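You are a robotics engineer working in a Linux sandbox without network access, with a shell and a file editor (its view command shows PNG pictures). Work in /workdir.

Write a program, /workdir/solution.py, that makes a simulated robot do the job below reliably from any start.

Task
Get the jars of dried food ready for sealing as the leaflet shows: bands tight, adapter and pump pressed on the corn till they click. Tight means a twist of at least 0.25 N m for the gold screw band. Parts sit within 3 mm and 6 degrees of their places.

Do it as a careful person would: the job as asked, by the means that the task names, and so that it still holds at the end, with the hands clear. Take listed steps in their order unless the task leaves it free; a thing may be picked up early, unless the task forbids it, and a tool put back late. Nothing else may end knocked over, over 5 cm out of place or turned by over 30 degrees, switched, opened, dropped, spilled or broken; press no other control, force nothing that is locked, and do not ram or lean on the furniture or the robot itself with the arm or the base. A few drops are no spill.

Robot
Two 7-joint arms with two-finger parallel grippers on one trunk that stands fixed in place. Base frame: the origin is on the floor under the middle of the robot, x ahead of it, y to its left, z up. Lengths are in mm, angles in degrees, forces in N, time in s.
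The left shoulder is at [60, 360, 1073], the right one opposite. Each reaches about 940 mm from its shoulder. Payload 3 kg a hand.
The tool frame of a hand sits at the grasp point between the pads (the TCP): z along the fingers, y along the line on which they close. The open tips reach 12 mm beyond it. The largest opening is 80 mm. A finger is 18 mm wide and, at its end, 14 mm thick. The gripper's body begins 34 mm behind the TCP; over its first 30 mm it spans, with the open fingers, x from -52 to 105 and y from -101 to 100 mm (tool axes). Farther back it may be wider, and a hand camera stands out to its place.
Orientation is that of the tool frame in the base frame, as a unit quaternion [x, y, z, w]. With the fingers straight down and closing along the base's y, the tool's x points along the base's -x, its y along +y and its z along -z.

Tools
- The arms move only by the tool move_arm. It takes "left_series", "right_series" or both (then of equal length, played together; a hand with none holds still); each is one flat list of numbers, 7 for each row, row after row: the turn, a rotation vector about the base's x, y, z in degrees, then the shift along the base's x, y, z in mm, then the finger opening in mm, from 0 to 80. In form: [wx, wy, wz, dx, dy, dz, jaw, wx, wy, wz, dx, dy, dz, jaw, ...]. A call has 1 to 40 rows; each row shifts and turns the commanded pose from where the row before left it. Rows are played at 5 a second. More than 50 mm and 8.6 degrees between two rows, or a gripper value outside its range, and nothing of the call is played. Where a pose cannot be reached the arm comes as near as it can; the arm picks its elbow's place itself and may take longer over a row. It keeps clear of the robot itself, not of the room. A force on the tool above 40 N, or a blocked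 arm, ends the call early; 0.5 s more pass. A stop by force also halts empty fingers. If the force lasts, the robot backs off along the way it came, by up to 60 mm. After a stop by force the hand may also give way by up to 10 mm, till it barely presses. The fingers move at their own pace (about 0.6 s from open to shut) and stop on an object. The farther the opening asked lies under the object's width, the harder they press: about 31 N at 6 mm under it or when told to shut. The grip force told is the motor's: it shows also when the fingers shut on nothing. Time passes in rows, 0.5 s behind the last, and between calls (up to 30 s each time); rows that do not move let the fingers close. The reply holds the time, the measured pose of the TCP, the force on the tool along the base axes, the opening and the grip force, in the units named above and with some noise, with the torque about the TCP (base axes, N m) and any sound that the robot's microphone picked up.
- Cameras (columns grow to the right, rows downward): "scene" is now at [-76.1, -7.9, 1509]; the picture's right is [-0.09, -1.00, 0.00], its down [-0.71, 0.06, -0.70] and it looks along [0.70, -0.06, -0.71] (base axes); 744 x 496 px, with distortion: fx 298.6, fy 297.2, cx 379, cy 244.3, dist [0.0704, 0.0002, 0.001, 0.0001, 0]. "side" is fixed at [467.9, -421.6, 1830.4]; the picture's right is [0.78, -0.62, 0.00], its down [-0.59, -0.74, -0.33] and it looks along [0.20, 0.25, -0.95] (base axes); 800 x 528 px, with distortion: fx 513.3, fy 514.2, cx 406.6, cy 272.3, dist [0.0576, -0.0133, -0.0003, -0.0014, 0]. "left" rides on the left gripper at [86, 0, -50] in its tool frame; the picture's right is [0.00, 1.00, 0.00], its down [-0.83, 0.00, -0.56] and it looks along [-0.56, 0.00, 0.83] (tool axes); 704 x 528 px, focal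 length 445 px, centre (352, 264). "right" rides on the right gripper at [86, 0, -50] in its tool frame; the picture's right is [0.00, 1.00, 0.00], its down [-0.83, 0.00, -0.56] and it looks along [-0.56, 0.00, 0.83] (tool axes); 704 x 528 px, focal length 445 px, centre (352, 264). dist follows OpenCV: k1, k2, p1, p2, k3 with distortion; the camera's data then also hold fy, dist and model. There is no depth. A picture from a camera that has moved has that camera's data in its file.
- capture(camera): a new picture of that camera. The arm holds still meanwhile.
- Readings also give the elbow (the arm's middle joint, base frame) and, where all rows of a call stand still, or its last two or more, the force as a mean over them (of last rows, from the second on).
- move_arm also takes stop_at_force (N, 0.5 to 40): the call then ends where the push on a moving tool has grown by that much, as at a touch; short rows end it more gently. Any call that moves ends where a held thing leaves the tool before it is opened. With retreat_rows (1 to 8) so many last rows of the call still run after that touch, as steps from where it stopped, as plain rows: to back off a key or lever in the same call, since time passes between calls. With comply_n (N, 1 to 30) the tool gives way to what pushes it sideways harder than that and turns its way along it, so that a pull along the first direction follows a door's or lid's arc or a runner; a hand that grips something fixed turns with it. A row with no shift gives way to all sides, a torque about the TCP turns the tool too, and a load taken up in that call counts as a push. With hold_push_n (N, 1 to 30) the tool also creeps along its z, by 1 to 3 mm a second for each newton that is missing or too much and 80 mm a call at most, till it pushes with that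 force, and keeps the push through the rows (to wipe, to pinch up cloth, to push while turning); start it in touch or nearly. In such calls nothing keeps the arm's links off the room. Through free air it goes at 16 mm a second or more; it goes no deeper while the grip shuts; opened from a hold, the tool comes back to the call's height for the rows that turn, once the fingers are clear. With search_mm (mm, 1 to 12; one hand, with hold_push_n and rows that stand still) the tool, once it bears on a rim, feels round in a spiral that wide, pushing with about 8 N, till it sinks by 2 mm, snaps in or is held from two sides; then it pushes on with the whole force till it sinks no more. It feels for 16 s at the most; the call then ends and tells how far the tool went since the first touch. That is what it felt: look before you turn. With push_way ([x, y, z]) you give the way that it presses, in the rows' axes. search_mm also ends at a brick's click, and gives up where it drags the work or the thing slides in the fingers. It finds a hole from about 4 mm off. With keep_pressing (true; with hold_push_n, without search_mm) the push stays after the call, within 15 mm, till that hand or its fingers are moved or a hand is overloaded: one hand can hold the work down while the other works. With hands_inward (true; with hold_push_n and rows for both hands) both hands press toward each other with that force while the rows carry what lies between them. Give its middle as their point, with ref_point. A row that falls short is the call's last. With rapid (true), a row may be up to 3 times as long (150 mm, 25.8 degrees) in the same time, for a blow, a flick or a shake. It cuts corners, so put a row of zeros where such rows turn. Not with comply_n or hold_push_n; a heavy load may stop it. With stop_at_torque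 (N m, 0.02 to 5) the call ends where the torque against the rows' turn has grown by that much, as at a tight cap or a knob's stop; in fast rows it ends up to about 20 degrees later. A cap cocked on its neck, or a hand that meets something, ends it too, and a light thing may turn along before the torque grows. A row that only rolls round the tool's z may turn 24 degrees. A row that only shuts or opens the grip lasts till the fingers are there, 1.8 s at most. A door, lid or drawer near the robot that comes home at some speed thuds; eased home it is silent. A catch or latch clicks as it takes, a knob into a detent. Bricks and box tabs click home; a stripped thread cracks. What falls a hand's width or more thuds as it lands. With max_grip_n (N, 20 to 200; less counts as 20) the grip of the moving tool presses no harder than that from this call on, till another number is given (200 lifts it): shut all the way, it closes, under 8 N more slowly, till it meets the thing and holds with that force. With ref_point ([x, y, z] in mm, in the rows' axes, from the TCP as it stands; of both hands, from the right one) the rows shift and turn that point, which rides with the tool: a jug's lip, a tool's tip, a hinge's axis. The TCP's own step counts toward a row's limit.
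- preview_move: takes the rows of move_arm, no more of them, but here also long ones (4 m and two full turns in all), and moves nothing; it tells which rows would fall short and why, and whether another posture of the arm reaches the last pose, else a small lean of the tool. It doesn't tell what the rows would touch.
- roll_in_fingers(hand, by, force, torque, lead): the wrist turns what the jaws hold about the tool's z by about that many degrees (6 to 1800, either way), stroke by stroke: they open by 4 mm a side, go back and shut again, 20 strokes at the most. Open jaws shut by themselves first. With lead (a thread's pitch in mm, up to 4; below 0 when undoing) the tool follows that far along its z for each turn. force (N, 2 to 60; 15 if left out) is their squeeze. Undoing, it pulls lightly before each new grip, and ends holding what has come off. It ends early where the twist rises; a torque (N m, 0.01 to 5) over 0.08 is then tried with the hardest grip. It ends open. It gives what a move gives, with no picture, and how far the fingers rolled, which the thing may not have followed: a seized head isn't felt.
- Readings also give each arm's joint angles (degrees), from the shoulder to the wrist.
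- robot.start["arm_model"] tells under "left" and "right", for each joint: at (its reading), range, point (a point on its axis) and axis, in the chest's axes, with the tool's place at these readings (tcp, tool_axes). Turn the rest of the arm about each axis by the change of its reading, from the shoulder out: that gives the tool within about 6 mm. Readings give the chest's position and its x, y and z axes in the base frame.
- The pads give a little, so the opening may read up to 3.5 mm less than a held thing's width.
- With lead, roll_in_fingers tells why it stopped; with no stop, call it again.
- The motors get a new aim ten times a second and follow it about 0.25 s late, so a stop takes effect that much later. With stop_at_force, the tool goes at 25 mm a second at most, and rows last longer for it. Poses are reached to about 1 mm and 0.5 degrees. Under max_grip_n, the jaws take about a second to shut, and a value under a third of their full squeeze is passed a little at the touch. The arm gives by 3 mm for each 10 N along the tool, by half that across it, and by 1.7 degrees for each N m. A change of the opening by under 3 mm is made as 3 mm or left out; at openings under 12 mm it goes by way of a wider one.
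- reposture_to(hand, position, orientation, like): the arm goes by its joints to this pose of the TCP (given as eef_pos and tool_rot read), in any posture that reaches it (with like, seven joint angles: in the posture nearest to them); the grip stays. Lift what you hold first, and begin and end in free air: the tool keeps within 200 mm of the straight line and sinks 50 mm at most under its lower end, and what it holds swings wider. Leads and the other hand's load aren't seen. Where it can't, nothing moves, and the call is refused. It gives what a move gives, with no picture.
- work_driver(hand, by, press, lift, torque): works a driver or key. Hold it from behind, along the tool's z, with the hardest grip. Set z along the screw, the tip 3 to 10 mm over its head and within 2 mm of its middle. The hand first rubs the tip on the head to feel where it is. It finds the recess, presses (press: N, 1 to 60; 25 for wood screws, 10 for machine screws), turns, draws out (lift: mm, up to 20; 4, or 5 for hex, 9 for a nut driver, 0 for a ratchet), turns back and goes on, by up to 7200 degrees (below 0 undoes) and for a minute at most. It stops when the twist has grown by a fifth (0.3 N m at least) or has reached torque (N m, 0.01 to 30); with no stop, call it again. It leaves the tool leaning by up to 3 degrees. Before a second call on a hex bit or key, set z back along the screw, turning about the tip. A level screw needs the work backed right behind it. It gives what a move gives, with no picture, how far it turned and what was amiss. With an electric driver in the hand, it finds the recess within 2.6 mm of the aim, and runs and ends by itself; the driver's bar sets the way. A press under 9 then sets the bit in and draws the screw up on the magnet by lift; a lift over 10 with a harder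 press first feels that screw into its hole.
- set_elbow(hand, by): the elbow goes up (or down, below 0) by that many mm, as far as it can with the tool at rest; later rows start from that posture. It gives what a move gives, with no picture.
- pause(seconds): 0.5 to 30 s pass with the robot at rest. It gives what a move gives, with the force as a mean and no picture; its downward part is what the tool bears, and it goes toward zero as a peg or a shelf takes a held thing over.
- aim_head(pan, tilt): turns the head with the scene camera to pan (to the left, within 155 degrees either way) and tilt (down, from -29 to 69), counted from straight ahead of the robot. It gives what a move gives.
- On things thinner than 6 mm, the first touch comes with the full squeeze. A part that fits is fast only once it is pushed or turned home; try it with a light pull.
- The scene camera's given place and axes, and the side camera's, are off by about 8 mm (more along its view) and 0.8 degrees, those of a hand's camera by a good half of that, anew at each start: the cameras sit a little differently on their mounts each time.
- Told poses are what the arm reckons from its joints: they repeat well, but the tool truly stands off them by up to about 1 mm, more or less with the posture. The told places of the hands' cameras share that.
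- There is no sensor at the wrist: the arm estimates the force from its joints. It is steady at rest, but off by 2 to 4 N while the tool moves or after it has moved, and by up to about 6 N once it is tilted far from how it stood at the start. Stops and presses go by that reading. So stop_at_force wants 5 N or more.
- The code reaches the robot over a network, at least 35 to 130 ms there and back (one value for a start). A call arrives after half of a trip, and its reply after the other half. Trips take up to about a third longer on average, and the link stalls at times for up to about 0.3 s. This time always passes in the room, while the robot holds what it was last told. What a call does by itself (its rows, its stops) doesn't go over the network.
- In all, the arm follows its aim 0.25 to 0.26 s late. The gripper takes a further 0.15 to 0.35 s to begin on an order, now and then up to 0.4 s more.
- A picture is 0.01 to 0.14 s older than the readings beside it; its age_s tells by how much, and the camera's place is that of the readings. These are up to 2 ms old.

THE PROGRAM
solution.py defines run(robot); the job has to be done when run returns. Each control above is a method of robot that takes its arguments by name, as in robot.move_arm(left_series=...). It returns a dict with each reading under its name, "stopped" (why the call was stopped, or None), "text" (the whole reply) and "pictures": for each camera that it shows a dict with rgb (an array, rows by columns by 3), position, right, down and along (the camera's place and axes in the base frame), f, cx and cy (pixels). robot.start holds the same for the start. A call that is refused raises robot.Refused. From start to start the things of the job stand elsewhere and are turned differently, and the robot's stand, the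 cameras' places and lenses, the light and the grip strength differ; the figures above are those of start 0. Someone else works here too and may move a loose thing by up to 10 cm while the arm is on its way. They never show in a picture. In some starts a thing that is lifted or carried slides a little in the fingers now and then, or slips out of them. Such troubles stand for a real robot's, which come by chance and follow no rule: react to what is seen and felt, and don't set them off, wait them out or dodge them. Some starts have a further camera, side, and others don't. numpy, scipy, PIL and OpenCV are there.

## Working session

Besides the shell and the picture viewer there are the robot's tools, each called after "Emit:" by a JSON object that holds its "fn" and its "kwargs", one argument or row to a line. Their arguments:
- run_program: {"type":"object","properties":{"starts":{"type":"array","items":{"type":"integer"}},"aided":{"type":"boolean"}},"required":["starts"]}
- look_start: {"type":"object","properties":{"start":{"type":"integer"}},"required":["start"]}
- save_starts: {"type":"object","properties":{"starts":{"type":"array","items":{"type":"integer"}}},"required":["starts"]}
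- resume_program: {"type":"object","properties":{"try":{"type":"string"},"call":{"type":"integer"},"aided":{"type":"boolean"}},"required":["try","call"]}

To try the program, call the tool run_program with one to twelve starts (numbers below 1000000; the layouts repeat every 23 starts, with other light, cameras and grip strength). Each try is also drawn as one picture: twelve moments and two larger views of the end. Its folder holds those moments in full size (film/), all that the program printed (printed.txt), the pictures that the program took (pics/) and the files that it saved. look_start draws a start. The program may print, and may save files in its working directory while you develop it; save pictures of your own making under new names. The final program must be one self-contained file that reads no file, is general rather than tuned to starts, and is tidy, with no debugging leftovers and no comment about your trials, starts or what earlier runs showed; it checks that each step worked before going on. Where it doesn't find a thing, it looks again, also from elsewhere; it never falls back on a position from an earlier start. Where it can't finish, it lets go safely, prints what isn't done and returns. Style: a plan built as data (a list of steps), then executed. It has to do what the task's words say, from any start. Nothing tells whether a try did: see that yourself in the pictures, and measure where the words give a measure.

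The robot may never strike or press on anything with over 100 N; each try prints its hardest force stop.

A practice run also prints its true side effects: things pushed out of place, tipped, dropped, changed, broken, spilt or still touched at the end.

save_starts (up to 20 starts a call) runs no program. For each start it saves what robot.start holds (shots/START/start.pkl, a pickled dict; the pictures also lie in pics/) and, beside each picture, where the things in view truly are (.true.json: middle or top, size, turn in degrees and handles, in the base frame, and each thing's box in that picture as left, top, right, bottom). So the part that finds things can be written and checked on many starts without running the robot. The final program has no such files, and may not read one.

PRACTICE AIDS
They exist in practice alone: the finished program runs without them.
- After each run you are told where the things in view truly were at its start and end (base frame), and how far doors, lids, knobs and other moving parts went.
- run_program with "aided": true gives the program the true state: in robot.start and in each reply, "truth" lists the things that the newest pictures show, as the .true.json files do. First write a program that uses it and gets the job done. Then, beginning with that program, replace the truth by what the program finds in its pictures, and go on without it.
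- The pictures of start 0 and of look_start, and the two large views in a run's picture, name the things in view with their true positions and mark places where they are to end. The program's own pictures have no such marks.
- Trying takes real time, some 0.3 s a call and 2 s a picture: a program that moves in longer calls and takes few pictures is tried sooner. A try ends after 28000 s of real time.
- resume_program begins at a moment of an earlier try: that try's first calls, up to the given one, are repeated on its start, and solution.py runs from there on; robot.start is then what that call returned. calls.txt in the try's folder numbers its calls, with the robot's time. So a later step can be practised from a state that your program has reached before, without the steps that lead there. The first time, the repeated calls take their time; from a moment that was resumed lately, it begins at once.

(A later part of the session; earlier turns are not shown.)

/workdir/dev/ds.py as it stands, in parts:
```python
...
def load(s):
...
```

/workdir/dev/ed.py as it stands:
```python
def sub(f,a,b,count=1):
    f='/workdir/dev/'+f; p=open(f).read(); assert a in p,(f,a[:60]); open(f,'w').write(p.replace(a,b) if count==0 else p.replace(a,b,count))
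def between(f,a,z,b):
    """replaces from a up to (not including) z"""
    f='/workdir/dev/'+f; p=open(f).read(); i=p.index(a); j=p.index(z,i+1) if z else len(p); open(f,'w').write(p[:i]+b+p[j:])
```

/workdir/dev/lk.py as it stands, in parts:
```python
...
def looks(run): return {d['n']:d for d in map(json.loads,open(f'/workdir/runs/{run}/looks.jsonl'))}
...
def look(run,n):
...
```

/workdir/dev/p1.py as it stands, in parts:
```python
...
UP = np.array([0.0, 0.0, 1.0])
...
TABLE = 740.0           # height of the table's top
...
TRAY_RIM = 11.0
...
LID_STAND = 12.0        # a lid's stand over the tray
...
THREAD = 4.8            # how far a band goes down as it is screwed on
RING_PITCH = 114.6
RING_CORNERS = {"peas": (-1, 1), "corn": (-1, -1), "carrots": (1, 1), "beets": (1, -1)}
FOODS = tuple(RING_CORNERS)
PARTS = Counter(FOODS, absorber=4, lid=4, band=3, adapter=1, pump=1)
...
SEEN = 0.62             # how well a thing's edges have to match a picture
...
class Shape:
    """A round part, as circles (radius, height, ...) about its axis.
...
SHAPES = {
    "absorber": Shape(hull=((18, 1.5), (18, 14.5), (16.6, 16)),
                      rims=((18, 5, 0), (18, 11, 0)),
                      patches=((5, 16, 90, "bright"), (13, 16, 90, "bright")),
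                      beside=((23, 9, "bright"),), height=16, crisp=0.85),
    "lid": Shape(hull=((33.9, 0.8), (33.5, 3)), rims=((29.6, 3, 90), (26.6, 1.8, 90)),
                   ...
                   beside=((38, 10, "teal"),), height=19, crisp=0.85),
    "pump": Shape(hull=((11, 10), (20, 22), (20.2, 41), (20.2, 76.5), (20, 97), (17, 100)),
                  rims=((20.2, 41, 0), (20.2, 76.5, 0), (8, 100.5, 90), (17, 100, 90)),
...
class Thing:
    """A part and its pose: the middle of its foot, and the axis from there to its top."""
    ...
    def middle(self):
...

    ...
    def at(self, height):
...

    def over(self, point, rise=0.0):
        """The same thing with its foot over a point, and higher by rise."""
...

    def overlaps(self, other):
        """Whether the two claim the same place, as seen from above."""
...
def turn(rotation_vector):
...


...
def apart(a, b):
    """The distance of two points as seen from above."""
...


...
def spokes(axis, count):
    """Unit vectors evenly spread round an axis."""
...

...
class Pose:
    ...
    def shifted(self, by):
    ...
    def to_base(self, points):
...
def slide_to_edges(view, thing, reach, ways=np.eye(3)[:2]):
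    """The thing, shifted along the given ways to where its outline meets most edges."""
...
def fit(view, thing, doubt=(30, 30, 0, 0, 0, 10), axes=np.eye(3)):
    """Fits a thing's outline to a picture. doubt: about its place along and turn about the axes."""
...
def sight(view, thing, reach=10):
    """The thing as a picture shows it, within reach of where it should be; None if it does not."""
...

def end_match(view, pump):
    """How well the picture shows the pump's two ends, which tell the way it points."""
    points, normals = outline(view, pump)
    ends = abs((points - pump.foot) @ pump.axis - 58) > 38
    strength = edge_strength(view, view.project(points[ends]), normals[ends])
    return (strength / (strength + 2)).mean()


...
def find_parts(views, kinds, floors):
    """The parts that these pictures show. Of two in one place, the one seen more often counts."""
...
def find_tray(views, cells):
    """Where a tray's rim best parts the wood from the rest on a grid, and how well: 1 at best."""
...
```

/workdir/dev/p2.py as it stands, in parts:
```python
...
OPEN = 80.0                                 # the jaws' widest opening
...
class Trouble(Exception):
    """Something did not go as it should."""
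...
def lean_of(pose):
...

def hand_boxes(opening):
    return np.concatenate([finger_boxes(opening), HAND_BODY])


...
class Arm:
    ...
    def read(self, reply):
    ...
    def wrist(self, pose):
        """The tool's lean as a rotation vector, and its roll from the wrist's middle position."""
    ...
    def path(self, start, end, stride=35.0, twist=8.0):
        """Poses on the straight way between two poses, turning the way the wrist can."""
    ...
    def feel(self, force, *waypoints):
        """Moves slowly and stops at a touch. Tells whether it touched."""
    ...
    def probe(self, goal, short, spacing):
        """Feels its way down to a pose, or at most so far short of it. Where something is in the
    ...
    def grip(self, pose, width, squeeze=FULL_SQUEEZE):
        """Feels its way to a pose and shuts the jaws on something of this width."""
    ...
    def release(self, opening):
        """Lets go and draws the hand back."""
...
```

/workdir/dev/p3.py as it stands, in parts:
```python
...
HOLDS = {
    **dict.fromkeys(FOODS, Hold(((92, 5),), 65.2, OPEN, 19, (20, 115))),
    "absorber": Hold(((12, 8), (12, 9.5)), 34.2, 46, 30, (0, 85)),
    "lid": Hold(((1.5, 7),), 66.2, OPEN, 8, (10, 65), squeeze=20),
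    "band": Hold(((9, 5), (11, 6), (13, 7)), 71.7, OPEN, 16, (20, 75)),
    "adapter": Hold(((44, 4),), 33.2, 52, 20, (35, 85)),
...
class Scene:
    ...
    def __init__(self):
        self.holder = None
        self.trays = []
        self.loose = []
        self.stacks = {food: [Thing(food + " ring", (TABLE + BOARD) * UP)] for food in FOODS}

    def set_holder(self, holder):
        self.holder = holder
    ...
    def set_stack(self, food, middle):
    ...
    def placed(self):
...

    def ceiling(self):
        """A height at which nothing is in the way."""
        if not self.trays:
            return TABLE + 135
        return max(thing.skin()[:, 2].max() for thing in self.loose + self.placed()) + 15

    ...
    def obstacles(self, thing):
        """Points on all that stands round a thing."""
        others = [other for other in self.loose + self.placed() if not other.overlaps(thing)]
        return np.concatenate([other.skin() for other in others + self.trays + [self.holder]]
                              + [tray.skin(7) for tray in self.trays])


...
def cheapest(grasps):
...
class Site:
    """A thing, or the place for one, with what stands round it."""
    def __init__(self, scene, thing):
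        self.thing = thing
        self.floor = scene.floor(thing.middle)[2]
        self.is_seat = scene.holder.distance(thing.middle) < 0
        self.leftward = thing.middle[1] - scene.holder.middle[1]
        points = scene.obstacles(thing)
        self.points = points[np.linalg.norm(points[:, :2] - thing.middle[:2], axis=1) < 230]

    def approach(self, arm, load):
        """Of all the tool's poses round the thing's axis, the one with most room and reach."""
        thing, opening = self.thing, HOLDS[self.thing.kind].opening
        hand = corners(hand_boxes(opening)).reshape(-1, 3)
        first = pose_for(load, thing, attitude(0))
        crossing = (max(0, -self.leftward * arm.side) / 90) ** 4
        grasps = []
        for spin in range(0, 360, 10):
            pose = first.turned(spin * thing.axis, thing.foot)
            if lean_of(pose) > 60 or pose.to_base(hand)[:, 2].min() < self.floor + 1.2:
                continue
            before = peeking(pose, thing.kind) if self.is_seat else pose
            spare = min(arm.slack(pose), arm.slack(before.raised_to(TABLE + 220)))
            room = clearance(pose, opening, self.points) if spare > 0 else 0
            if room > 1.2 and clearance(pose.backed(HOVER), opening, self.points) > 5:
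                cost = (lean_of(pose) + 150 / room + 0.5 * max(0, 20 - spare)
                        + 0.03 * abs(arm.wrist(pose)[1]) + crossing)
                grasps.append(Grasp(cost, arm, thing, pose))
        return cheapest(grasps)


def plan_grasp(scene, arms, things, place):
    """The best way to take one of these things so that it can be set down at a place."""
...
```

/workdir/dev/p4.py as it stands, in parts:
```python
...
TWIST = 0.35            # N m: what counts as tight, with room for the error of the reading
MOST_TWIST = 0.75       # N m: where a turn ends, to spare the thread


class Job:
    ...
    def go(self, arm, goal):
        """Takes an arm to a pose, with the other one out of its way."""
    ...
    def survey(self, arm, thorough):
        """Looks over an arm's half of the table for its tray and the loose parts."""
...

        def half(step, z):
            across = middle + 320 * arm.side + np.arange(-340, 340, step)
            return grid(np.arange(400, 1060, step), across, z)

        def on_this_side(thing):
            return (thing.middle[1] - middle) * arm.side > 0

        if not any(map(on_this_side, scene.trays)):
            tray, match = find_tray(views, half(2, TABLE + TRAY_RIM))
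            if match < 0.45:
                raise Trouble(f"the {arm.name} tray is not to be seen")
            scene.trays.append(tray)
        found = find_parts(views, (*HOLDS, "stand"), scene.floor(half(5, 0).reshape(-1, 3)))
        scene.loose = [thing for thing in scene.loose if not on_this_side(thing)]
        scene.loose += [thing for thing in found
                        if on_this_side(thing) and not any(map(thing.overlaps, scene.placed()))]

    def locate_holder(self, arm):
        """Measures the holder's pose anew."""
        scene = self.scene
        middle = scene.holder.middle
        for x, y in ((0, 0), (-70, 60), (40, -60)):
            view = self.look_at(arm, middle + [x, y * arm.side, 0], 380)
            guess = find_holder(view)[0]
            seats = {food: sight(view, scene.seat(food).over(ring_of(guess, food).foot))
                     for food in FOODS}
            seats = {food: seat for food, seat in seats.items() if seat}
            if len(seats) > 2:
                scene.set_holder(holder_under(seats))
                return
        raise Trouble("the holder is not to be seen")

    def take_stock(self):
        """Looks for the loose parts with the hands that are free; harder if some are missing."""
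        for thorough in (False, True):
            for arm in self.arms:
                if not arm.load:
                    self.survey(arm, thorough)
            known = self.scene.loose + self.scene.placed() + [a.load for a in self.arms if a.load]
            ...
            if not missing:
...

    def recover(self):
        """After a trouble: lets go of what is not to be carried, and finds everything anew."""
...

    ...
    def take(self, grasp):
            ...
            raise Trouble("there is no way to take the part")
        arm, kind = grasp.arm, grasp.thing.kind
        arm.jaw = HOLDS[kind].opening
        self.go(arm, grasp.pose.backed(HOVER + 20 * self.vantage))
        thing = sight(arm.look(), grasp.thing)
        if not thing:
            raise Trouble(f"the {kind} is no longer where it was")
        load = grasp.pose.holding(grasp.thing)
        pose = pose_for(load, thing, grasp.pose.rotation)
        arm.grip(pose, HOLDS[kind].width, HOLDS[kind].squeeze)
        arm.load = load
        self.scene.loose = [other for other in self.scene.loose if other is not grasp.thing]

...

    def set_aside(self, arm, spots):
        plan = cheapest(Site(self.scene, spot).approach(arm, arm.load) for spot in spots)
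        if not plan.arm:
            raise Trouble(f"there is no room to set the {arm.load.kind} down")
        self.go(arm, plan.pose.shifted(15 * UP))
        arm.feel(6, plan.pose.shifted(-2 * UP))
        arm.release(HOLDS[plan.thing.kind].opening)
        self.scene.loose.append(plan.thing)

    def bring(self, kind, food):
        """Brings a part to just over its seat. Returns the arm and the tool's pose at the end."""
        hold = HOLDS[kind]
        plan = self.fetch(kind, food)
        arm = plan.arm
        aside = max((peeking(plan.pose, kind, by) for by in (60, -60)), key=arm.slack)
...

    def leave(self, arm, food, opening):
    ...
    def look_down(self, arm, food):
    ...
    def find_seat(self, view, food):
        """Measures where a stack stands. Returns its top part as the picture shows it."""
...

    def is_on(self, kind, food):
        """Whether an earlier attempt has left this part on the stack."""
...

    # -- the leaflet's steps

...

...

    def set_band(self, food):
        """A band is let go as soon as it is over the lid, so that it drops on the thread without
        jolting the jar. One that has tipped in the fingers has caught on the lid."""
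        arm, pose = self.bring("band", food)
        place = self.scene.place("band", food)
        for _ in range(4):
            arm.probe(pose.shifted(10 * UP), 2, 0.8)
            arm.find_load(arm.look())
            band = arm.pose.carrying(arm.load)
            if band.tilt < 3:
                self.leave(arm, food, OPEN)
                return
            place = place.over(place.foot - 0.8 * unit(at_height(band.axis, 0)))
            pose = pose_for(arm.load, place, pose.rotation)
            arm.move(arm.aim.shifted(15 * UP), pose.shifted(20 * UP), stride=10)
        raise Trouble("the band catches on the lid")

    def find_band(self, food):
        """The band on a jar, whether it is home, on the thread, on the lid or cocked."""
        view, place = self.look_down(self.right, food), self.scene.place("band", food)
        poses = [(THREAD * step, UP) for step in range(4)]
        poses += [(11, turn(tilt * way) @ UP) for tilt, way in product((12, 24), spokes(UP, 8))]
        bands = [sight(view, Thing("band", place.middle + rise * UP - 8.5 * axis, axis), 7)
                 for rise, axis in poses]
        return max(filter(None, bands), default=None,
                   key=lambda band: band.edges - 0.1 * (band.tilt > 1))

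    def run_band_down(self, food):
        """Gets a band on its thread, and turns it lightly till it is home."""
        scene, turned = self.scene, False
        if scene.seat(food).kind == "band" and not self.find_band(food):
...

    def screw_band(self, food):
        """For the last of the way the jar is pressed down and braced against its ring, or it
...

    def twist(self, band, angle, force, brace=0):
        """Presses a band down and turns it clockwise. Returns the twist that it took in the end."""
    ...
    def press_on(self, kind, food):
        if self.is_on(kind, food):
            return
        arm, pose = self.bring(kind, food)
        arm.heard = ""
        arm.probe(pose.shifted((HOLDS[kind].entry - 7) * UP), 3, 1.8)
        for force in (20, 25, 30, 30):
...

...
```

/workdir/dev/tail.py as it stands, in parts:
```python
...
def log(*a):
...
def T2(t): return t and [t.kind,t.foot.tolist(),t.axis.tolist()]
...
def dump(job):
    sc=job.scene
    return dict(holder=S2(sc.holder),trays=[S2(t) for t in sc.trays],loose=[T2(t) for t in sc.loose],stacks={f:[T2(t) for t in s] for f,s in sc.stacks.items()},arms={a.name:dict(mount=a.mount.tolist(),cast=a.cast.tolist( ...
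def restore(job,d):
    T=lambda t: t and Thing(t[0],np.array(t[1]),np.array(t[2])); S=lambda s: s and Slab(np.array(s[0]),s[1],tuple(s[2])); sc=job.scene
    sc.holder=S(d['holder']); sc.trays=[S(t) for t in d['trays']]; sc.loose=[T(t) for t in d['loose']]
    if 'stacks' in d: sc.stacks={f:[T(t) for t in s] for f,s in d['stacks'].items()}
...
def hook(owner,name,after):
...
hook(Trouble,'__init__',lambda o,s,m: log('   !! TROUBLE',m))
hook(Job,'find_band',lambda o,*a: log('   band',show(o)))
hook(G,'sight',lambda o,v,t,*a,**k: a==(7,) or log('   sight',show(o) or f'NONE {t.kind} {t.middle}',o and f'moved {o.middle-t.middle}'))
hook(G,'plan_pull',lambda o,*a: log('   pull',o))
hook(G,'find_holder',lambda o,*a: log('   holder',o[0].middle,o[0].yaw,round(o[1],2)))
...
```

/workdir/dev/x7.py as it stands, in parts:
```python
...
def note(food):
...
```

```bash
cd /workdir/dev
cat > t3.py <<'E'
from lk import *
L=looks('042_start17')
ns=[n for n in L if 433<n<450 and L[n]['arm']=='right'][:4]
lids=[(602,-277),(608,-377),(706,-271),(711,-371)]
ims=[]
for n in ns:
    job,a,v=look('042_start17',n)
    for r in (16,17,18,19,20,21,22):
        SHAPES['p']=Shape(hull=((r,0),(r,11.6)),rims=((r,11.6,90),),patches=((5,12,90,'white'),),beside=(),height=12,crisp=1)
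        print(r,[round(fit(v,slide_to_edges(v,Thing('p',np.array([x,y,744.4])),4)).edges,2) for x,y in lids],end=' ')
    print()
E
python t3.py | sed 's/np.float64//g;s/[(),]//g'; grep -h -B2 'slipped' ../runs/0[234]*/log.txt | grep -v '^--' | cut -c1-90 | tail -36
```

```text
16 [0.55 0.51 0.38 0.47] 17 [0.59 0.53 0.54 0.67] 18 [0.83 0.83 0.74 0.92] 19 [0.77 0.93 0.86 0.73] 20 [0.62 0.62 0.72 0.57] 21 [0.65 0.64 0.49 0.73] 22 [0.51 0.59 0.56 0.67] 
16 [0.44 0.43 0.45 0.43] 17 [0.76 0.54 0.58 0.52] 18 [0.86 1.0 0.87 0.77] 19 [0.8 0.61 0.73 0.67] 20 [0.67 0.55 0.56 0.61] 21 [0.57 0.67 0.58 0.59] 22 [0.49 0.57 0.48 0.42] 
16 [0.75 0.38 0.47 0.57] 17 [0.91 0.5 0.65 0.67] 18 [0.95 0.83 0.85 0.92] 19 [0.9 0.6 0.75 0.71] 20 [0.78 0.56 0.48 0.7] 21 [0.6 0.6 0.41 0.58] 22 [0.6 0.49 0.51 0.49] 
 #99 249s l move2 max_grip_n=200 [590.6  34.1 842. ] F [1 1 1] Tz 0.21 w 64.8 j3 -3 ey 231
 #100 250s l move18 [590.1  34.2 956.1] F [1 1 0] Tz -0.08 w 0.0 j3 -3 ey 258 row 4 (left)
   !! TROUBLE the corn slipped out of the fingers
 #62 166s l move2 max_grip_n=200 [641.5 133.6 842. ] F [1 0 1] Tz -0.04 w 65.4 j3 -8 ey 25
 #63 168s l move13 [654.1  85.2 957.6] F [1 0 0] Tz -0.22 w 0.0 j3 -6 ey 262 row 6 (left):
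   !! TROUBLE the peas slipped out of the fingers
 #516 953s r move2 max_grip_n=200 [ 749.  -339.   793.2] F [1 1 1] Tz 0.21 w 33.0 j3 -2 ey
 #517 955s r move11 [ 749.2 -338.9  885.8] F [-1 -1 -1] Tz -0.09 w 0.0 j3 -3 ey -345 row 3
   !! TROUBLE the adapter slipped out of the fingers
 #543 1018s r move2 max_grip_n=200 [ 748.6 -340.4  792.6] F [ 0 -1  0] Tz 0.22 w 32.6 j3 2
 #544 1020s r move11 [ 748.7 -340.   902.2] F [ 0  0 -1] Tz 0.14 w 0.0 j3 2 ey -358 row 4 
   !! TROUBLE the adapter slipped out of the fingers
 #570 1083s r move2 max_grip_n=200 [ 749.2 -339.2  792.8] F [ 0 -1 -1] Tz -0.03 w 32.6 j3 
 #571 1084s r move11 [ 749.3 -338.7  918.7] F [ 0  0 -1] Tz -0.01 w 0.0 j3 8 ey -369 row 4
   !! TROUBLE the adapter slipped out of the fingers
 #61 159s l move2 max_grip_n=200 [569.9 263.4 841.3] F [0 0 1] Tz 0.09 w 65.7 j3 -15 ey 29
 #62 160s l move14 [573.  252.1 954.7] F [1 0 0] Tz -0.08 w 15.6 j3 -17 ey 327 row 5 (left
   !! TROUBLE the peas slipped out of the fingers
 #460 952s l move2 max_grip_n=200 [875.4 253.6 767. ] F [0 0 0] Tz -0.11 w 39.1 j3 14 ey 3
 #461 953s l move27 [875.  254.4 883.8] F [ 0  1 -1] Tz 0.24 w 0.0 j3 16 ey 349 row 4 (lef
   !! TROUBLE the pump slipped out of the fingers
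 #498 1055s l move2 max_grip_n=200 [712.1 203.  766.2] F [0 0 1] Tz 0.13 w 39.4 j3 12 ey 3
 #499 1056s l move30 [712.5 203.4 872.5] F [-1  1  1] Tz 0.08 w 0.0 j3 13 ey 345 row 4 (le
   !! TROUBLE the pump slipped out of the fingers
```

```bash
cd /workdir/dev; mkdir -p bak042 && cp p?.py tail.py bak042/; cat > e.py <<'E'
from ed import *
# lid stands
sub('p1.py','''    "pump": Shape(hull=((11, 10)''','''    "lid stand": Shape(hull=((18, 0), (18, LID_STAND)), rims=(), patches=(), beside=(),
                       height=LID_STAND, crisp=1),
    "pump": Shape(hull=((11, 10)''')
sub('p3.py','''        self.trays = []
        self.loose = []
''','''        self.trays = []
        self.loose = []
        self.lid_stands = []
        self.snags = []     # where the fingertips were bound when a grasp failed
''')
sub('p3.py','''    def ceiling(self):''','''    def note(self, thing):
        """Takes in a part that a look over the trays has shown. The stand of a lid is hidden
        under it at first, and looks like an absorber once it is bare."""
        floor = self.floor(thing.foot)
        on_stand = any(apart(thing.foot, stand.foot) < 12 for stand in self.lid_stands)
        if thing.kind == "lid" and not on_stand and thing.foot[2] > floor[2] + LID_STAND / 2:
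            self.lid_stands.append(Thing("lid stand", floor))
        if not (thing.kind == "absorber" and on_stand or any(map(thing.overlaps, self.placed()))):
            self.loose.append(thing)

    def ceiling(self):''')
sub('p3.py','''        others = [other for other in self.loose + self.placed() if not other.overlaps(thing)]
''','''        others = [other for other in self.loose + self.lid_stands + self.placed()
                  if not other.overlaps(thing)]
''')
sub('p3.py','''        points = scene.obstacles(thing)
        self.points =''','''        self.snags = np.reshape(scene.snags, (-1, 1, 3))
        points = scene.obstacles(thing)
        self.points =''')
sub('p3.py','''                cost = (lean_of(pose) + 150 / room + 0.5 * max(0, 20 - spare)
                        + 0.03 * abs(arm.wrist(pose)[1]) + crossing)
''','''                snagged = np.linalg.norm(self.snags - fingertips(pose, opening), axis=-1) < 12
                cost = (lean_of(pose) + 150 / room + 0.5 * max(0, 20 - spare)
                        + 0.03 * abs(arm.wrist(pose)[1]) + crossing + 40 * snagged.sum())
''')
sub('p2.py','''def hand_boxes(opening):''','''def fingertips(pose, opening):
    return pose.to_base(np.array([(0, side * (opening / 2 + 7), 12) for side in (1, -1)]))


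def hand_boxes(opening):''')
sub('p4.py','''        arm.grip(pose, HOLDS[kind].width, HOLDS[kind].squeeze)
        arm.load = load
''','''        try:
            arm.grip(pose, hold.width, hold.squeeze)
        except Trouble:
            self.scene.snags.append(fingertips(pose, hold.opening))
            raise
        arm.load = load
''')
sub('p4.py','''        arm, kind = grasp.arm, grasp.thing.kind
        arm.jaw = HOLDS[kind].opening
''','''        arm, hold = grasp.arm, HOLDS[grasp.thing.kind]
        arm.jaw = hold.opening
''')
sub('p4.py','''f"the {kind} is no longer where it was"''','''"the part is no longer where it was"''')
between('p4.py','''        if not any(map(on_this_side, scene.trays)):''','''    def locate_holder''','''        tray, match = find_tray(views, half(2, TABLE + TRAY_RIM))
        if match > 0.45:
            scene.trays = [other for other in scene.trays if not on_this_side(other)] + [tray]
        if not any(map(on_this_side, scene.trays)):
            raise Trouble(f"the {arm.name} tray is not to be seen")
        scene.loose = [thing for thing in scene.loose if not on_this_side(thing)]
        floors = scene.floor(half(5, 0).reshape(-1, 3))
        for thing in filter(on_this_side, find_parts(views, (*HOLDS, "stand"), floors)):
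            scene.note(thing)

''')
between('p4.py','''    def take_stock''','''    def recover''','''    def census(self):
        held = [arm.load for arm in self.arms if arm.load]
        return Counter(thing.kind for thing in self.scene.loose + self.scene.placed() + held)

    def take_stock(self):
        """Looks for the loose parts with the hands that are free; harder if some are missing."""
        for thorough in (False, True):
            for arm in self.arms:
                if not arm.load:
                    self.survey(arm, thorough)
            missing = PARTS - self.census()
            if not missing:
                return
        print("Not to be seen: " + ", ".join(missing.elements()))

''')
between('p4.py','''    def is_on''','''    # -- the leaflet's steps''','''    def find_on(self, kind, food):
        """A part on a stack, as a close look shows it; None if it does not."""
        view, place = self.look_down(self.right, food), self.scene.place(kind, food)
        return sight_band(view, place) if kind == "band" else sight(view, place, 13)

    def is_on(self, kind, food):
        """Whether an earlier attempt has left this part on the stack. Where there seem to be too
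        many or too few of its kind, it may have fallen off or on, and a look decides."""
        stack, surplus = self.scene.stacks[food], self.census()[kind] - PARTS[kind]
        if stack[-1].kind == kind:
            if surplus > 0 and not self.find_on(kind, food):
                stack.pop()
        elif surplus < 0 and kind not in PRESS_FITS and self.find_on(kind, food):
            stack.append(self.scene.place(kind, food))
        return stack[-1].kind == kind

''')
between('p4.py','''    def set_band''','''    def screw_band''','''    def set_band(self, food):
        """A band is let go as soon as it is over the lid, so that it drops on the thread without
        jolting the jar."""
        arm, pose = self.bring("band", food)
        arm.probe(pose.shifted(10 * UP), 2, 0.8)
        self.leave(arm, food, OPEN)

    def run_band_down(self, food):
        """Gets a band on its thread, and turns it lightly till it is home. One that is cocked or
        rests on the lid is taken off again."""
        scene, turned = self.scene, False
        for _ in range(7):
            if not self.is_on("band", food):
                self.set_band(food)
            band, place = self.find_on("band", food), scene.place("band", food)
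            if not band:
                raise Trouble("the band is not to be seen on the jar")
            rise = band.middle[2] - place.middle[2]
            if band.tilt > COCKED / 3 or rise > 2.5 * THREAD:
                self.take(plan_grasp(scene, [self.right], [band], place))
                scene.stacks[food].pop()
            elif rise > THREAD / 2 or not turned:
                self.twist(place.over(band.middle, rise), 270, 8)
                turned = True
            else:
                scene.set_stack(food, band.middle)
                return
        raise Trouble("the band does not take the thread")

''')
sub('p4.py','''        if self.is_on(kind, food):
            return
        arm, pose = self.bring(kind, food)
''','''        if self.is_on(kind, food):
            self.find_seat(self.look_down(self.right, food), food)
            return
        arm, pose = self.bring(kind, food)
''')
sub('p4.py','''MOST_TWIST = 0.75       # N m: where a turn ends, to spare the thread
''','''MOST_TWIST = 0.75       # N m: where a turn ends, to spare the thread
PRESS_FITS = ("adapter", "pump")
''')
sub('p1.py','''RING_PITCH = 114.6''','''COCKED = 18.0           # the tilt of a band that hangs on the lid's edge
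RING_PITCH = 114.6''')
sub('p1.py','''def end_match(view, pump):''','''def sight_band(view, place):
    """A band on a jar, whether it is home, on the thread, on the lid or cocked; else None."""
    level = [fit(view, slide_to_edges(view, place.over(place.foot, THREAD * step), 5))
             for step in range(4)]
    tilted = [Thing("band", place.at(2 * THREAD), turn(COCKED * way) @ UP) for way in spokes(UP, 16)]
    cocked = [fit(view, slide_to_edges(view, band, 5), (30, 30, 0, 3, 3, 10)) for band in tilted]
    best = max(level + cocked, key=lambda band: band.edges)
    return best if best.edges >= SEEN else None


def end_match(view, pump):''')
between('p4.py','''    def set_aside''','''    def bring''','''    def set_aside(self, arm, spots):
        """Sets a load down at one of these spots; from a little higher if the fingers need that."""
        for rise in (0, 5, 10):
            plan = cheapest(Site(self.scene, spot.over(spot.foot, rise)).approach(arm, arm.load)
                            for spot in spots)
            if plan.arm:
                self.go(arm, plan.pose.shifted(15 * UP))
                arm.feel(6, plan.pose.shifted(-(2 + rise) * UP))
                self.scene.loose.append(plan.thing.over(plan.thing.foot, -rise))
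                arm.release(HOLDS[plan.thing.kind].opening)
                return
        raise Trouble(f"there is no room to set the {arm.load.kind} down")

''')
sub('tail.py',"hook(Job,'find_band',","hook(G,'sight_band',")
sub('tail.py',"loose=[T2(t) for t in sc.loose],","loose=[T2(t) for t in sc.loose],lid_stands=[T2(t) for t in sc.lid_stands],")
sub('tail.py',"sc.loose=[T(t) for t in d['loose']]","sc.loose=[T(t) for t in d['loose']]; sc.lid_stands=[T(t) for t in d.get('lid_stands',[])]")
sub('tail.py',"hook(G,'plan_pull'","hook(G,'find_tray',lambda o,*a: log('   tray',o[0].middle,o[0].yaw,round(o[1],2)))\nhook(G,'plan_pull'")
E
python e.py && python mk.py; cat > t3.py <<'E'
from lk import *
import re
# retake of cocked bands: is it sighted from the hover?
for run in ('041_start12','041_start16','042_start19'):
    lines=open(f'/workdir/runs/{run}/log.txt').read().splitlines()
    for i,l in enumerate(lines):
        if l.startswith('   band band') and float(re.findall(r'tilt ([\d.]+)',l)[0])>6 and 'grasp' in lines[i+1]:
            print(run); print('\n'.join(x[:130] for x in lines[i:i+12] if 'LOOK' not in x and 'max_grip' not in x))
E
python t3.py
```

```text
041_start12
   band band [ 759.9 -121.5  859.7] tilt 20.0@-165 e0.80 c0.10 err [-0.1  0.5 -1.3]
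   grasp 32 ('right', array([ 759.9, -121.5,  859.7]), 'lean 20 roll 86')
 #334 627s r move17 [ 735.8 -127.1  925.2] F [1 1 0] Tz 0.00 w 80.1 j3 23 ey -337 
   sight band [ 759.1 -121.7  859.7] tilt 20.0@-159 e0.80 c0.32 err [-0.9  0.3 -1.3] moved [-0.9 -0.2 -0. ]
 #336 630s r move15 stop_at_force=8 [ 757.6 -122.5  864.6] F [ 1  1 -1] Tz -0.03 w 80.1 j3 20 ey -333 
 #339 638s r move19 [ 775.  -105.8  931.4] F [ 1  0 -1] Tz -0.04 w 72.0 j3 6 ey -274 
   load [-1.2  0.1  5.7] pitch -0.9 band [ 775.7 -104.9  925.2] tilt 1.2@59 e0.58 c0.59 err [ 0.7  1.1 -2.8]
   sight lid [ 763.6 -120.5  857.2] tilt 0.0@83 e0.91 c0.98 err [-0.4  0.5  0.2] moved [ 0.7  0.9 -0. ]
041_start12
   band band [ 760.7 -121.6  862.5] tilt 12.0@-174 e0.63 c0.11 err [0.7 0.4 0.5]
   grasp 22 ('right', array([ 760.7, -121.6,  862.5]), 'lean 12 roll -24')
 #384 679s r move5 [ 746.4 -123.4  931.7] F [1 0 0] Tz -0.04 w 80.1 j3 3 ey -285 
   sight band [ 760.4 -121.8  862.5] tilt 12.0@-175 e0.70 c0.22 err [0.4 0.2 0.5] moved [-0.4 -0.2 -0. ]
 #386 682s r move15 stop_at_force=8 [ 759.7 -122.   867.9] F [0 2 1] Tz 0.06 w 80.1 j3 2 ey -278 
 #389 687s r move5 [ 776.5 -104.9  932.6] F [ 0  1 -1] Tz 0.04 w 71.7 j3 7 ey -275 
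   load [-0. -0.  5.] pitch -0.0 band [ 776.5 -104.9  927.1] tilt 0.3@88 e0.63 c0.11 err [0.5 1.1 0.1]
   sight lid [ 764.5 -121.6  857.2] tilt 0.0@-153 e0.87 c0.97 err [-0.5 -0.6  0.2] moved [ 0.9 -1.   0. ]
041_start16
   band band [588.8 -87.3 860.7] tilt 19.8@-162 e0.79 c0.33 err [ 0.8  0.7 -0.3]
   grasp 32 ('right', array([588.8, -87.3, 860.7]), 'lean 11 roll -32')
 #267 531s r move4 [575.1 -86.1 930.1] F [-1  1  1] Tz 0.01 w 80.0 j3 10 ey -298 
   sight band [589.4 -87.4 860.7] tilt 19.8@-157 e0.66 c0.11 err [ 1.4  0.6 -0.3] moved [ 0.5 -0.1 -0. ]
 #269 535s r move15 stop_at_force=8 [588.1 -87.7 865.2] F [-2 -1  0] Tz 0.01 w 80.0 j3 8 ey -285 
 #272 542s r move15 [579.5 -71.2 930.8] F [-2  1  0] Tz -0.12 w 71.2 j3 23 ey -302 
   load [ 0.1 -0.1  2.3] pitch 9.5 band [579.9 -71.5 928. ] tilt 0.5@100 e0.64 c0.43 err [-0.1  0.5  0. ]
   sight lid [591.9 -84.9 857.2] tilt 0.0@175 e0.87 c0.87 err [-1.1  1.1  0.2] moved [-0.5  1.1  0. ]
042_start19
   band band [ 771.3 -116.8  860. ] tilt 18.3@-107 e0.89 c0.62 err [ 0.3  1.2 -1. ]
   grasp 27 ('right', array([ 771.3, -116.8,  860. ]), 'lean 18 roll -14')
 #405 836s r move8 [ 763.1 -144.   946.7] F [ 1 -1 -1] Tz -0.08 w 79.9 j3 21 ey -343 
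   sight band [ 771.6 -115.1  860. ] tilt 18.3@-110 e0.71 c0.09 err [ 0.6  2.9 -1. ] moved [0.3 1.7 0. ]
 #407 841s r move20 stop_at_force=8 [ 771.9 -116.6  864.8] F [ 1  1 -1] Tz -0.01 w 79.9 j3 19 ey -326 
 #410 846s r move6 [780.4 -98.7 932.2] F [ 1 -3 -3] Tz -0.16 w 71.4 j3 13 ey -281 
   load [1.1 0.  3.4] pitch -2.2 band [779.8 -99.7 928.3] tilt 2.3@65 e0.86 c0.52 err [ 0.8  1.3 -0.7]
   sight lid [ 771.6 -113.3  857.2] tilt 0.0@-117 e0.81 c1.00 err [0.6 0.7 0.2] moved [1.4 2.9 0. ]
```

```bash
cd /workdir/dev; cat > t3.py <<'E'
from lk import *
import re,lk
lk.SEEN=0.62
res={}
for run in sorted(os.path.basename(r) for r in glob.glob('/workdir/runs/04[12]*')):
    lines=open(f'/workdir/runs/{run}/log.txt').read().splitlines(); title=None; n=None
    for l in lines:
        m=re.findall(r'#(\d+) LOOK',l)
        if m: n=int(m[0])
        if l.startswith('=='):
            if title and any(k in title for k in('stand the','absorber','a lid')):
                food=[f for f in FOODS if f in title][0]; job,a,v=look(run,n)
                kind='absorber' if 'stand' in title else 'lid' if 'absorber' in title else 'band'
                p=job.scene.place(kind,food)
                s=sight_band(v,p) if kind=='band' else sight(v,p,13)
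                res.setdefault(kind,[]).append(s and (run[4:],food,round(float(s.edges),2),round(s.colour,2),round(float(s.foot[2]-p.foot[2]),1)))
            title=l
for k,r in res.items(): print(k,len(r),[x for x in r if x])
E
python t3.py
```

```text
absorber 44 []
lid 44 []
band 44 []
```

Emit:
{"fn": "run_program", "kwargs": {
  "starts": [17,21,18,8,20,4],
  "aided": true
}}

```text
start 17: the program ran to its end; ended at 978 s after 476 calls; force stops 0; side effects: none; picture: runs/043_start17/film.png
truly, at the start (base frame, mm): jar holder middle [620.0, -68.0, 758.0], turned -176.0 degrees; jar of dried corn middle [591.0, 135.0, 793.0], turned -90.0 degrees; oxygen absorber middle [576.0, 312.0, 752.0], turned 160.0 degrees; gold jar lid middle [602.0, -277.0, 758.0], turned -87.0 degrees; jar of dried peas middle [605.0, 229.0, 793.0], turned -6.0 degrees; oxygen absorber middle [634.0, 317.0, 752.0], turned 99.0 degrees; gold jar lid middle [608.0, -377.0, 758.0], turned -87.0 degrees; jar of dried carrots middle [695.0, 135.0, 793.0], turned -90.0 degrees; oxygen absorber middle [776.0, 281.0, 752.0], turned -176.0 degrees; gold jar lid middle [706.0, -271.0, 758.0], turned -87.0 degrees; jar of dried beets middle [695.0, 235.0, 793.0], turned -90.0 degrees; oxygen absorber middle [837.0, 338.0, 752.0], turned -155.0 degrees; gold jar lid middle [711.0, -371.0, 758.0], turned -87.0 degrees; gold screw band middle [613.0, -476.0, 753.0], turned -87.0 degrees; gold screw band middle [717.0, -470.0, 753.0], turned -87.0 degrees; gold screw band middle [826.0, -384.0, 753.0], turned -132.0 degrees
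truly, at the end (base frame, mm): jar holder middle [620.0, -68.0, 758.0], turned -176.0 degrees; jar of dried corn middle [558.0, -19.0, 808.0], turned -109.0 degrees; oxygen absorber middle [558.0, -19.0, 835.0], turned 120.0 degrees; gold jar lid middle [566.0, -132.0, 857.0], turned 167.0 degrees; jar of dried peas middle [674.0, -11.0, 808.0], turned 38.0 degrees; oxygen absorber middle [681.0, -124.0, 835.0], turned 18.0 degrees; gold jar lid middle [559.0, -19.0, 857.0], turned -77.0 degrees; jar of dried carrots middle [681.0, -124.0, 808.0], turned 88.0 degrees; oxygen absorber middle [674.0, -11.0, 835.0], turned -151.0 degrees; gold jar lid middle [681.0, -124.0, 857.0], turned -179.0 degrees; jar of dried beets middle [566.0, -132.0, 808.0], turned 176.0 degrees; oxygen absorber middle [566.0, -132.0, 835.0], turned 51.0 degrees; gold jar lid middle [674.0, -11.0, 857.0], turned -114.0 degrees; gold screw band middle [681.0, -124.0, 852.0], turned 76.0 degrees; gold screw band middle [674.0, -11.0, 852.0], turned -38.0 degrees; gold screw band middle [566.0, -132.0, 852.0], turned 9.0 degrees
screw a band on the carrots: the band does not go down to its seat
The jars are ready for sealing.

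start 21: the program ran to its end; ended at 1045 s after 510 calls; force stops 0; side effects: none; picture: runs/043_start21/film.png
truly, at the start (base frame, mm): jar holder middle [663.0, -117.0, 758.0], turned -85.0 degrees; jar of dried corn middle [591.0, 85.0, 793.0], turned -90.0 degrees; oxygen absorber middle [512.0, 161.0, 748.0], turned -11.0 degrees; gold jar lid middle [586.0, -329.0, 758.0], turned -88.0 degrees; jar of dried peas middle [591.0, 185.0, 793.0], turned -90.0 degrees; oxygen absorber middle [555.0, 317.0, 752.0], turned 20.0 degrees; gold jar lid middle [590.0, -429.0, 758.0], turned -88.0 degrees; jar of dried carrots middle [695.0, 85.0, 793.0], turned -90.0 degrees; oxygen absorber middle [717.0, 318.0, 752.0], turned 78.0 degrees; gold jar lid middle [690.0, -325.0, 758.0], turned -88.0 degrees; jar of dried beets middle [695.0, 185.0, 793.0], turned -90.0 degrees; oxygen absorber middle [787.0, 227.0, 752.0], turned 35.0 degrees; gold jar lid middle [694.0, -425.0, 758.0], turned -88.0 degrees; gold screw band middle [593.0, -529.0, 753.0], turned -88.0 degrees; gold screw band middle [718.0, -520.0, 753.0], turned -53.0 degrees; gold screw band middle [817.0, -525.0, 753.0], turned 93.0 degrees
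truly, at the end (base frame, mm): jar holder middle [663.0, -117.0, 758.0], turned -85.0 degrees; jar of dried corn middle [613.0, -180.0, 808.0], turned 173.0 degrees; oxygen absorber middle [613.0, -180.0, 835.0], turned -141.0 degrees; gold jar lid middle [727.0, -170.0, 857.0], turned 176.0 degrees; jar of dried peas middle [604.0, -64.0, 808.0], turned -142.0 degrees; oxygen absorber middle [728.0, -171.0, 835.0], turned -178.0 degrees; gold jar lid middle [613.0, -181.0, 857.0], turned -8.0 degrees; jar of dried carrots middle [718.0, -56.0, 808.0], turned 147.0 degrees; oxygen absorber middle [717.0, -56.0, 835.0], turned 84.0 degrees; gold jar lid middle [718.0, -56.0, 857.0], turned 159.0 degrees; jar of dried beets middle [727.0, -170.0, 808.0], turned 99.0 degrees; oxygen absorber middle [604.0, -64.0, 835.0], turned 23.0 degrees; gold jar lid middle [604.0, -64.0, 857.0], turned -120.0 degrees; gold screw band middle [718.0, -56.0, 852.0], turned 54.0 degrees; gold screw band middle [604.0, -64.0, 852.0], turned 110.0 degrees; gold screw band middle [727.0, -170.0, 852.0], turned -109.0 degrees
press the pump into the adapter: the pump does not go down to its seat
The jars are ready for sealing.

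start 18: the program ran to its end; ended at 1477 s after 607 calls; force stops 0; side effects: none; picture: runs/043_start18/film.png
truly, at the start (base frame, mm): jar holder middle [767.0, -93.0, 758.0], turned -90.0 degrees; jar of dried corn middle [664.0, 116.0, 793.0], turned -78.0 degrees; oxygen absorber middle [619.0, 330.0, 752.0], turned 168.0 degrees; gold jar lid middle [641.0, -275.0, 758.0], turned -90.0 degrees; jar of dried peas middle [631.0, 209.0, 793.0], turned -166.0 degrees; oxygen absorber middle [679.0, 328.0, 752.0], turned -78.0 degrees; gold jar lid middle [641.0, -375.0, 758.0], turned -90.0 degrees; jar of dried carrots middle [766.0, 137.0, 793.0], turned -78.0 degrees; oxygen absorber middle [752.0, 366.0, 752.0], turned -23.0 degrees; gold jar lid middle [745.0, -275.0, 758.0], turned -90.0 degrees; jar of dried beets middle [745.0, 235.0, 793.0], turned -78.0 degrees; oxygen absorber middle [832.0, 301.0, 752.0], turned -67.0 degrees; gold jar lid middle [745.0, -375.0, 758.0], turned -90.0 degrees; gold screw band middle [641.0, -475.0, 753.0], turned -90.0 degrees; gold screw band middle [745.0, -475.0, 753.0], turned -90.0 degrees; gold screw band middle [840.0, -426.0, 753.0], turned 173.0 degrees
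truly, at the end (base frame, mm): jar holder middle [695.0, -85.0, 758.0], turned -90.0 degrees; jar of dried corn middle [641.0, -144.0, 808.0], turned -73.0 degrees; oxygen absorber middle [756.0, -29.0, 835.0], turned -178.0 degrees; gold jar lid middle [755.0, -143.0, 857.0], turned -115.0 degrees; jar of dried peas middle [642.0, -27.0, 808.0], turned 132.0 degrees; oxygen absorber middle [641.0, -143.0, 835.0], turned -78.0 degrees; gold jar lid middle [641.0, -144.0, 857.0], turned -70.0 degrees; jar of dried carrots middle [756.0, -28.0, 808.0], turned 168.0 degrees; oxygen absorber middle [755.0, -143.0, 835.0], turned 173.0 degrees; gold jar lid middle [756.0, -28.0, 857.0], turned -107.0 degrees; jar of dried beets middle [755.0, -143.0, 808.0], turned 98.0 degrees; oxygen absorber middle [642.0, -28.0, 835.0], turned -109.0 degrees; gold jar lid middle [642.0, -27.0, 857.0], turned -103.0 degrees; gold screw band middle [755.0, -143.0, 852.0], turned -29.0 degrees; gold screw band middle [756.0, -28.0, 852.0], turned 38.0 degrees; gold screw band middle [642.0, -27.0, 852.0], turned -105.0 degrees
press the pump into the adapter: the pump is out of reach
press the pump into the adapter: the pump is out of reach
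The jars are ready for sealing.

start 8: the program ran to its end; ended at 876 s after 413 calls; force stops 0; side effects: none; picture: runs/043_start8/film.png
truly, at the start (base frame, mm): jar holder middle [693.0, -29.0, 758.0], turned -92.0 degrees; jar of dried corn middle [541.0, 185.0, 793.0], turned -90.0 degrees; oxygen absorber middle [526.0, 411.0, 752.0], turned -61.0 degrees; gold jar lid middle [521.0, -227.0, 758.0], turned -89.0 degrees; jar of dried peas middle [541.0, 285.0, 793.0], turned -90.0 degrees; oxygen absorber middle [617.0, 404.0, 752.0], turned -12.0 degrees; gold jar lid middle [522.0, -327.0, 758.0], turned -89.0 degrees; jar of dried carrots middle [645.0, 185.0, 793.0], turned -90.0 degrees; oxygen absorber middle [676.0, 370.0, 752.0], turned 167.0 degrees; gold jar lid middle [625.0, -226.0, 758.0], turned -89.0 degrees; jar of dried beets middle [645.0, 285.0, 793.0], turned -90.0 degrees; oxygen absorber middle [771.0, 380.0, 752.0], turned -63.0 degrees; gold jar lid middle [626.0, -326.0, 758.0], turned -89.0 degrees; gold screw band middle [523.0, -427.0, 753.0], turned -89.0 degrees; gold screw band middle [627.0, -426.0, 753.0], turned -89.0 degrees; gold screw band middle [715.0, -387.0, 753.0], turned -83.0 degrees
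truly, at the end (base frame, mm): jar holder middle [679.0, -27.0, 758.0], turned -92.0 degrees; jar of dried corn middle [623.0, -81.0, 808.0], turned -160.0 degrees; oxygen absorber middle [737.0, -86.0, 835.0], turned 169.0 degrees; gold jar lid middle [737.0, -86.0, 857.0], turned -89.0 degrees; jar of dried peas middle [627.0, 33.0, 808.0], turned -110.0 degrees; oxygen absorber middle [623.0, -81.0, 835.0], turned 28.0 degrees; gold jar lid middle [742.0, 29.0, 857.0], turned 10.0 degrees; jar of dried carrots middle [742.0, 29.0, 808.0], turned 180.0 degrees; oxygen absorber middle [627.0, 34.0, 835.0], turned 167.0 degrees; gold jar lid middle [622.0, -82.0, 857.0], turned -159.0 degrees; jar of dried beets middle [738.0, -86.0, 808.0], turned 110.0 degrees; oxygen absorber middle [742.0, 28.0, 835.0], turned -126.0 degrees; gold jar lid middle [523.0, -543.0, 742.0], turned 126.0 degrees; gold screw band middle [523.0, -427.0, 753.0], turned -89.0 degrees; gold screw band middle [626.0, -425.0, 753.0], turned -89.0 degrees; gold screw band middle [714.0, -355.0, 753.0], turned -172.0 degrees
screw a band on the peas: the band is not to be seen on the jar
screw a band on the peas: the band is not to be seen on the jar
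screw a band on the peas: the band is not to be seen on the jar
screw a band on the peas: the band is not to be seen on the jar
screw a band on the peas: the lid is not where it should be
screw a band on the peas: the lid is not where it should be
screw a band on the peas: the lid is not where it should be
screw a band on the peas: the lid is not where it should be
Not done: screw a band on the peas; screw a band on the carrots; screw a band on the beets; press the adapter on the corn; press the pump into the adapter

start 20: the program ran to its end; ended at 1059 s after 483 calls; force stops 0; side effects: none; picture: runs/043_start20/film.png
truly, at the start (base frame, mm): jar holder middle [712.0, -120.0, 758.0], turned -7.0 degrees; jar of dried corn middle [535.0, 71.0, 793.0], turned -109.0 degrees; oxygen absorber middle [530.0, 290.0, 752.0], turned -90.0 degrees; gold jar lid middle [541.0, -325.0, 758.0], turned -90.0 degrees; jar of dried peas middle [533.0, 200.0, 793.0], turned -46.0 degrees; oxygen absorber middle [588.0, 311.0, 752.0], turned 167.0 degrees; gold jar lid middle [541.0, -425.0, 758.0], turned -90.0 degrees; jar of dried carrots middle [645.0, 85.0, 793.0], turned -90.0 degrees; oxygen absorber middle [722.0, 218.0, 752.0], turned 169.0 degrees; gold jar lid middle [645.0, -325.0, 758.0], turned -90.0 degrees; jar of dried beets middle [645.0, 185.0, 793.0], turned -90.0 degrees; oxygen absorber middle [742.0, 301.0, 752.0], turned -116.0 degrees; gold jar lid middle [645.0, -425.0, 758.0], turned -90.0 degrees; gold screw band middle [541.0, -525.0, 753.0], turned -90.0 degrees; gold screw band middle [645.0, -525.0, 753.0], turned -90.0 degrees; gold screw band middle [746.0, -451.0, 753.0], turned -139.0 degrees
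truly, at the end (base frame, mm): jar holder middle [673.0, -119.0, 758.0], turned -7.0 degrees; jar of dried corn middle [723.0, -181.0, 808.0], turned -119.0 degrees; oxygen absorber middle [626.0, -53.0, 835.0], turned -120.0 degrees; gold jar lid middle [738.0, -67.0, 857.0], turned -124.0 degrees; jar of dried peas middle [608.0, -165.0, 808.0], turned -115.0 degrees; oxygen absorber middle [739.0, -67.0, 835.0], turned -176.0 degrees; gold jar lid middle [724.0, -181.0, 857.0], turned -77.0 degrees; jar of dried carrots middle [625.0, -52.0, 808.0], turned -116.0 degrees; oxygen absorber middle [610.0, -165.0, 835.0], turned 155.0 degrees; gold jar lid middle [625.0, -52.0, 857.0], turned 173.0 degrees; jar of dried beets middle [738.0, -67.0, 808.0], turned 145.0 degrees; oxygen absorber middle [723.0, -182.0, 835.0], turned 106.0 degrees; gold jar lid middle [609.0, -165.0, 857.0], turned -115.0 degrees; gold screw band middle [738.0, -67.0, 852.0], turned -39.0 degrees; gold screw band middle [625.0, -52.0, 852.0], turned -45.0 degrees; gold screw band middle [608.0, -165.0, 852.0], turned -78.0 degrees
The jars are ready for sealing.

start 4: the program ran to its end; ended at 976 s after 472 calls; force stops 0; side effects: none; picture: runs/043_start4/film.png
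truly, at the start (base frame, mm): jar holder middle [698.0, -13.0, 758.0], turned 176.0 degrees; jar of dried corn middle [570.0, 188.0, 793.0], turned -93.0 degrees; oxygen absorber middle [580.0, 390.0, 752.0], turned -90.0 degrees; gold jar lid middle [588.0, -217.0, 758.0], turned -93.0 degrees; jar of dried peas middle [591.0, 285.0, 793.0], turned -90.0 degrees; oxygen absorber middle [650.0, 390.0, 752.0], turned -90.0 degrees; gold jar lid middle [582.0, -317.0, 758.0], turned -93.0 degrees; jar of dried carrots middle [695.0, 185.0, 793.0], turned -90.0 degrees; oxygen absorber middle [778.0, 304.0, 752.0], turned -131.0 degrees; gold jar lid middle [692.0, -223.0, 758.0], turned -93.0 degrees; jar of dried beets middle [695.0, 285.0, 793.0], turned -90.0 degrees; oxygen absorber middle [837.0, 382.0, 752.0], turned 126.0 degrees; gold jar lid middle [686.0, -323.0, 758.0], turned -93.0 degrees; gold screw band middle [576.0, -417.0, 753.0], turned -93.0 degrees; gold screw band middle [680.0, -423.0, 753.0], turned -93.0 degrees; gold screw band middle [791.0, -422.0, 753.0], turned 42.0 degrees
truly, at the end (base frame, mm): jar holder middle [678.0, -16.0, 758.0], turned 176.0 degrees; jar of dried corn middle [623.0, 42.0, 808.0], turned -83.0 degrees; oxygen absorber middle [731.0, -79.0, 835.0], turned 91.0 degrees; gold jar lid middle [617.0, -73.0, 857.0], turned -135.0 degrees; jar of dried peas middle [739.0, 34.0, 808.0], turned -72.0 degrees; oxygen absorber middle [623.0, 40.0, 835.0], turned -80.0 degrees; gold jar lid middle [624.0, 41.0, 857.0], turned -83.0 degrees; jar of dried carrots middle [731.0, -79.0, 808.0], turned 141.0 degrees; oxygen absorber middle [739.0, 34.0, 835.0], turned -180.0 degrees; gold jar lid middle [731.0, -79.0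, 857.0], turned 158.0 degrees; jar of dried beets middle [617.0, -73.0, 808.0], turned -116.0 degrees; oxygen absorber middle [616.0, -73.0, 835.0], turned 49.0 degrees; gold jar lid middle [739.0, 34.0, 857.0], turned -54.0 degrees; gold screw band middle [617.0, -73.0, 852.0], turned -45.0 degrees; gold screw band middle [739.0, 34.0, 852.0], turned 20.0 degrees; gold screw band middle [731.0, -79.0, 852.0], turned 78.0 degrees
The jars are ready for sealing.
```

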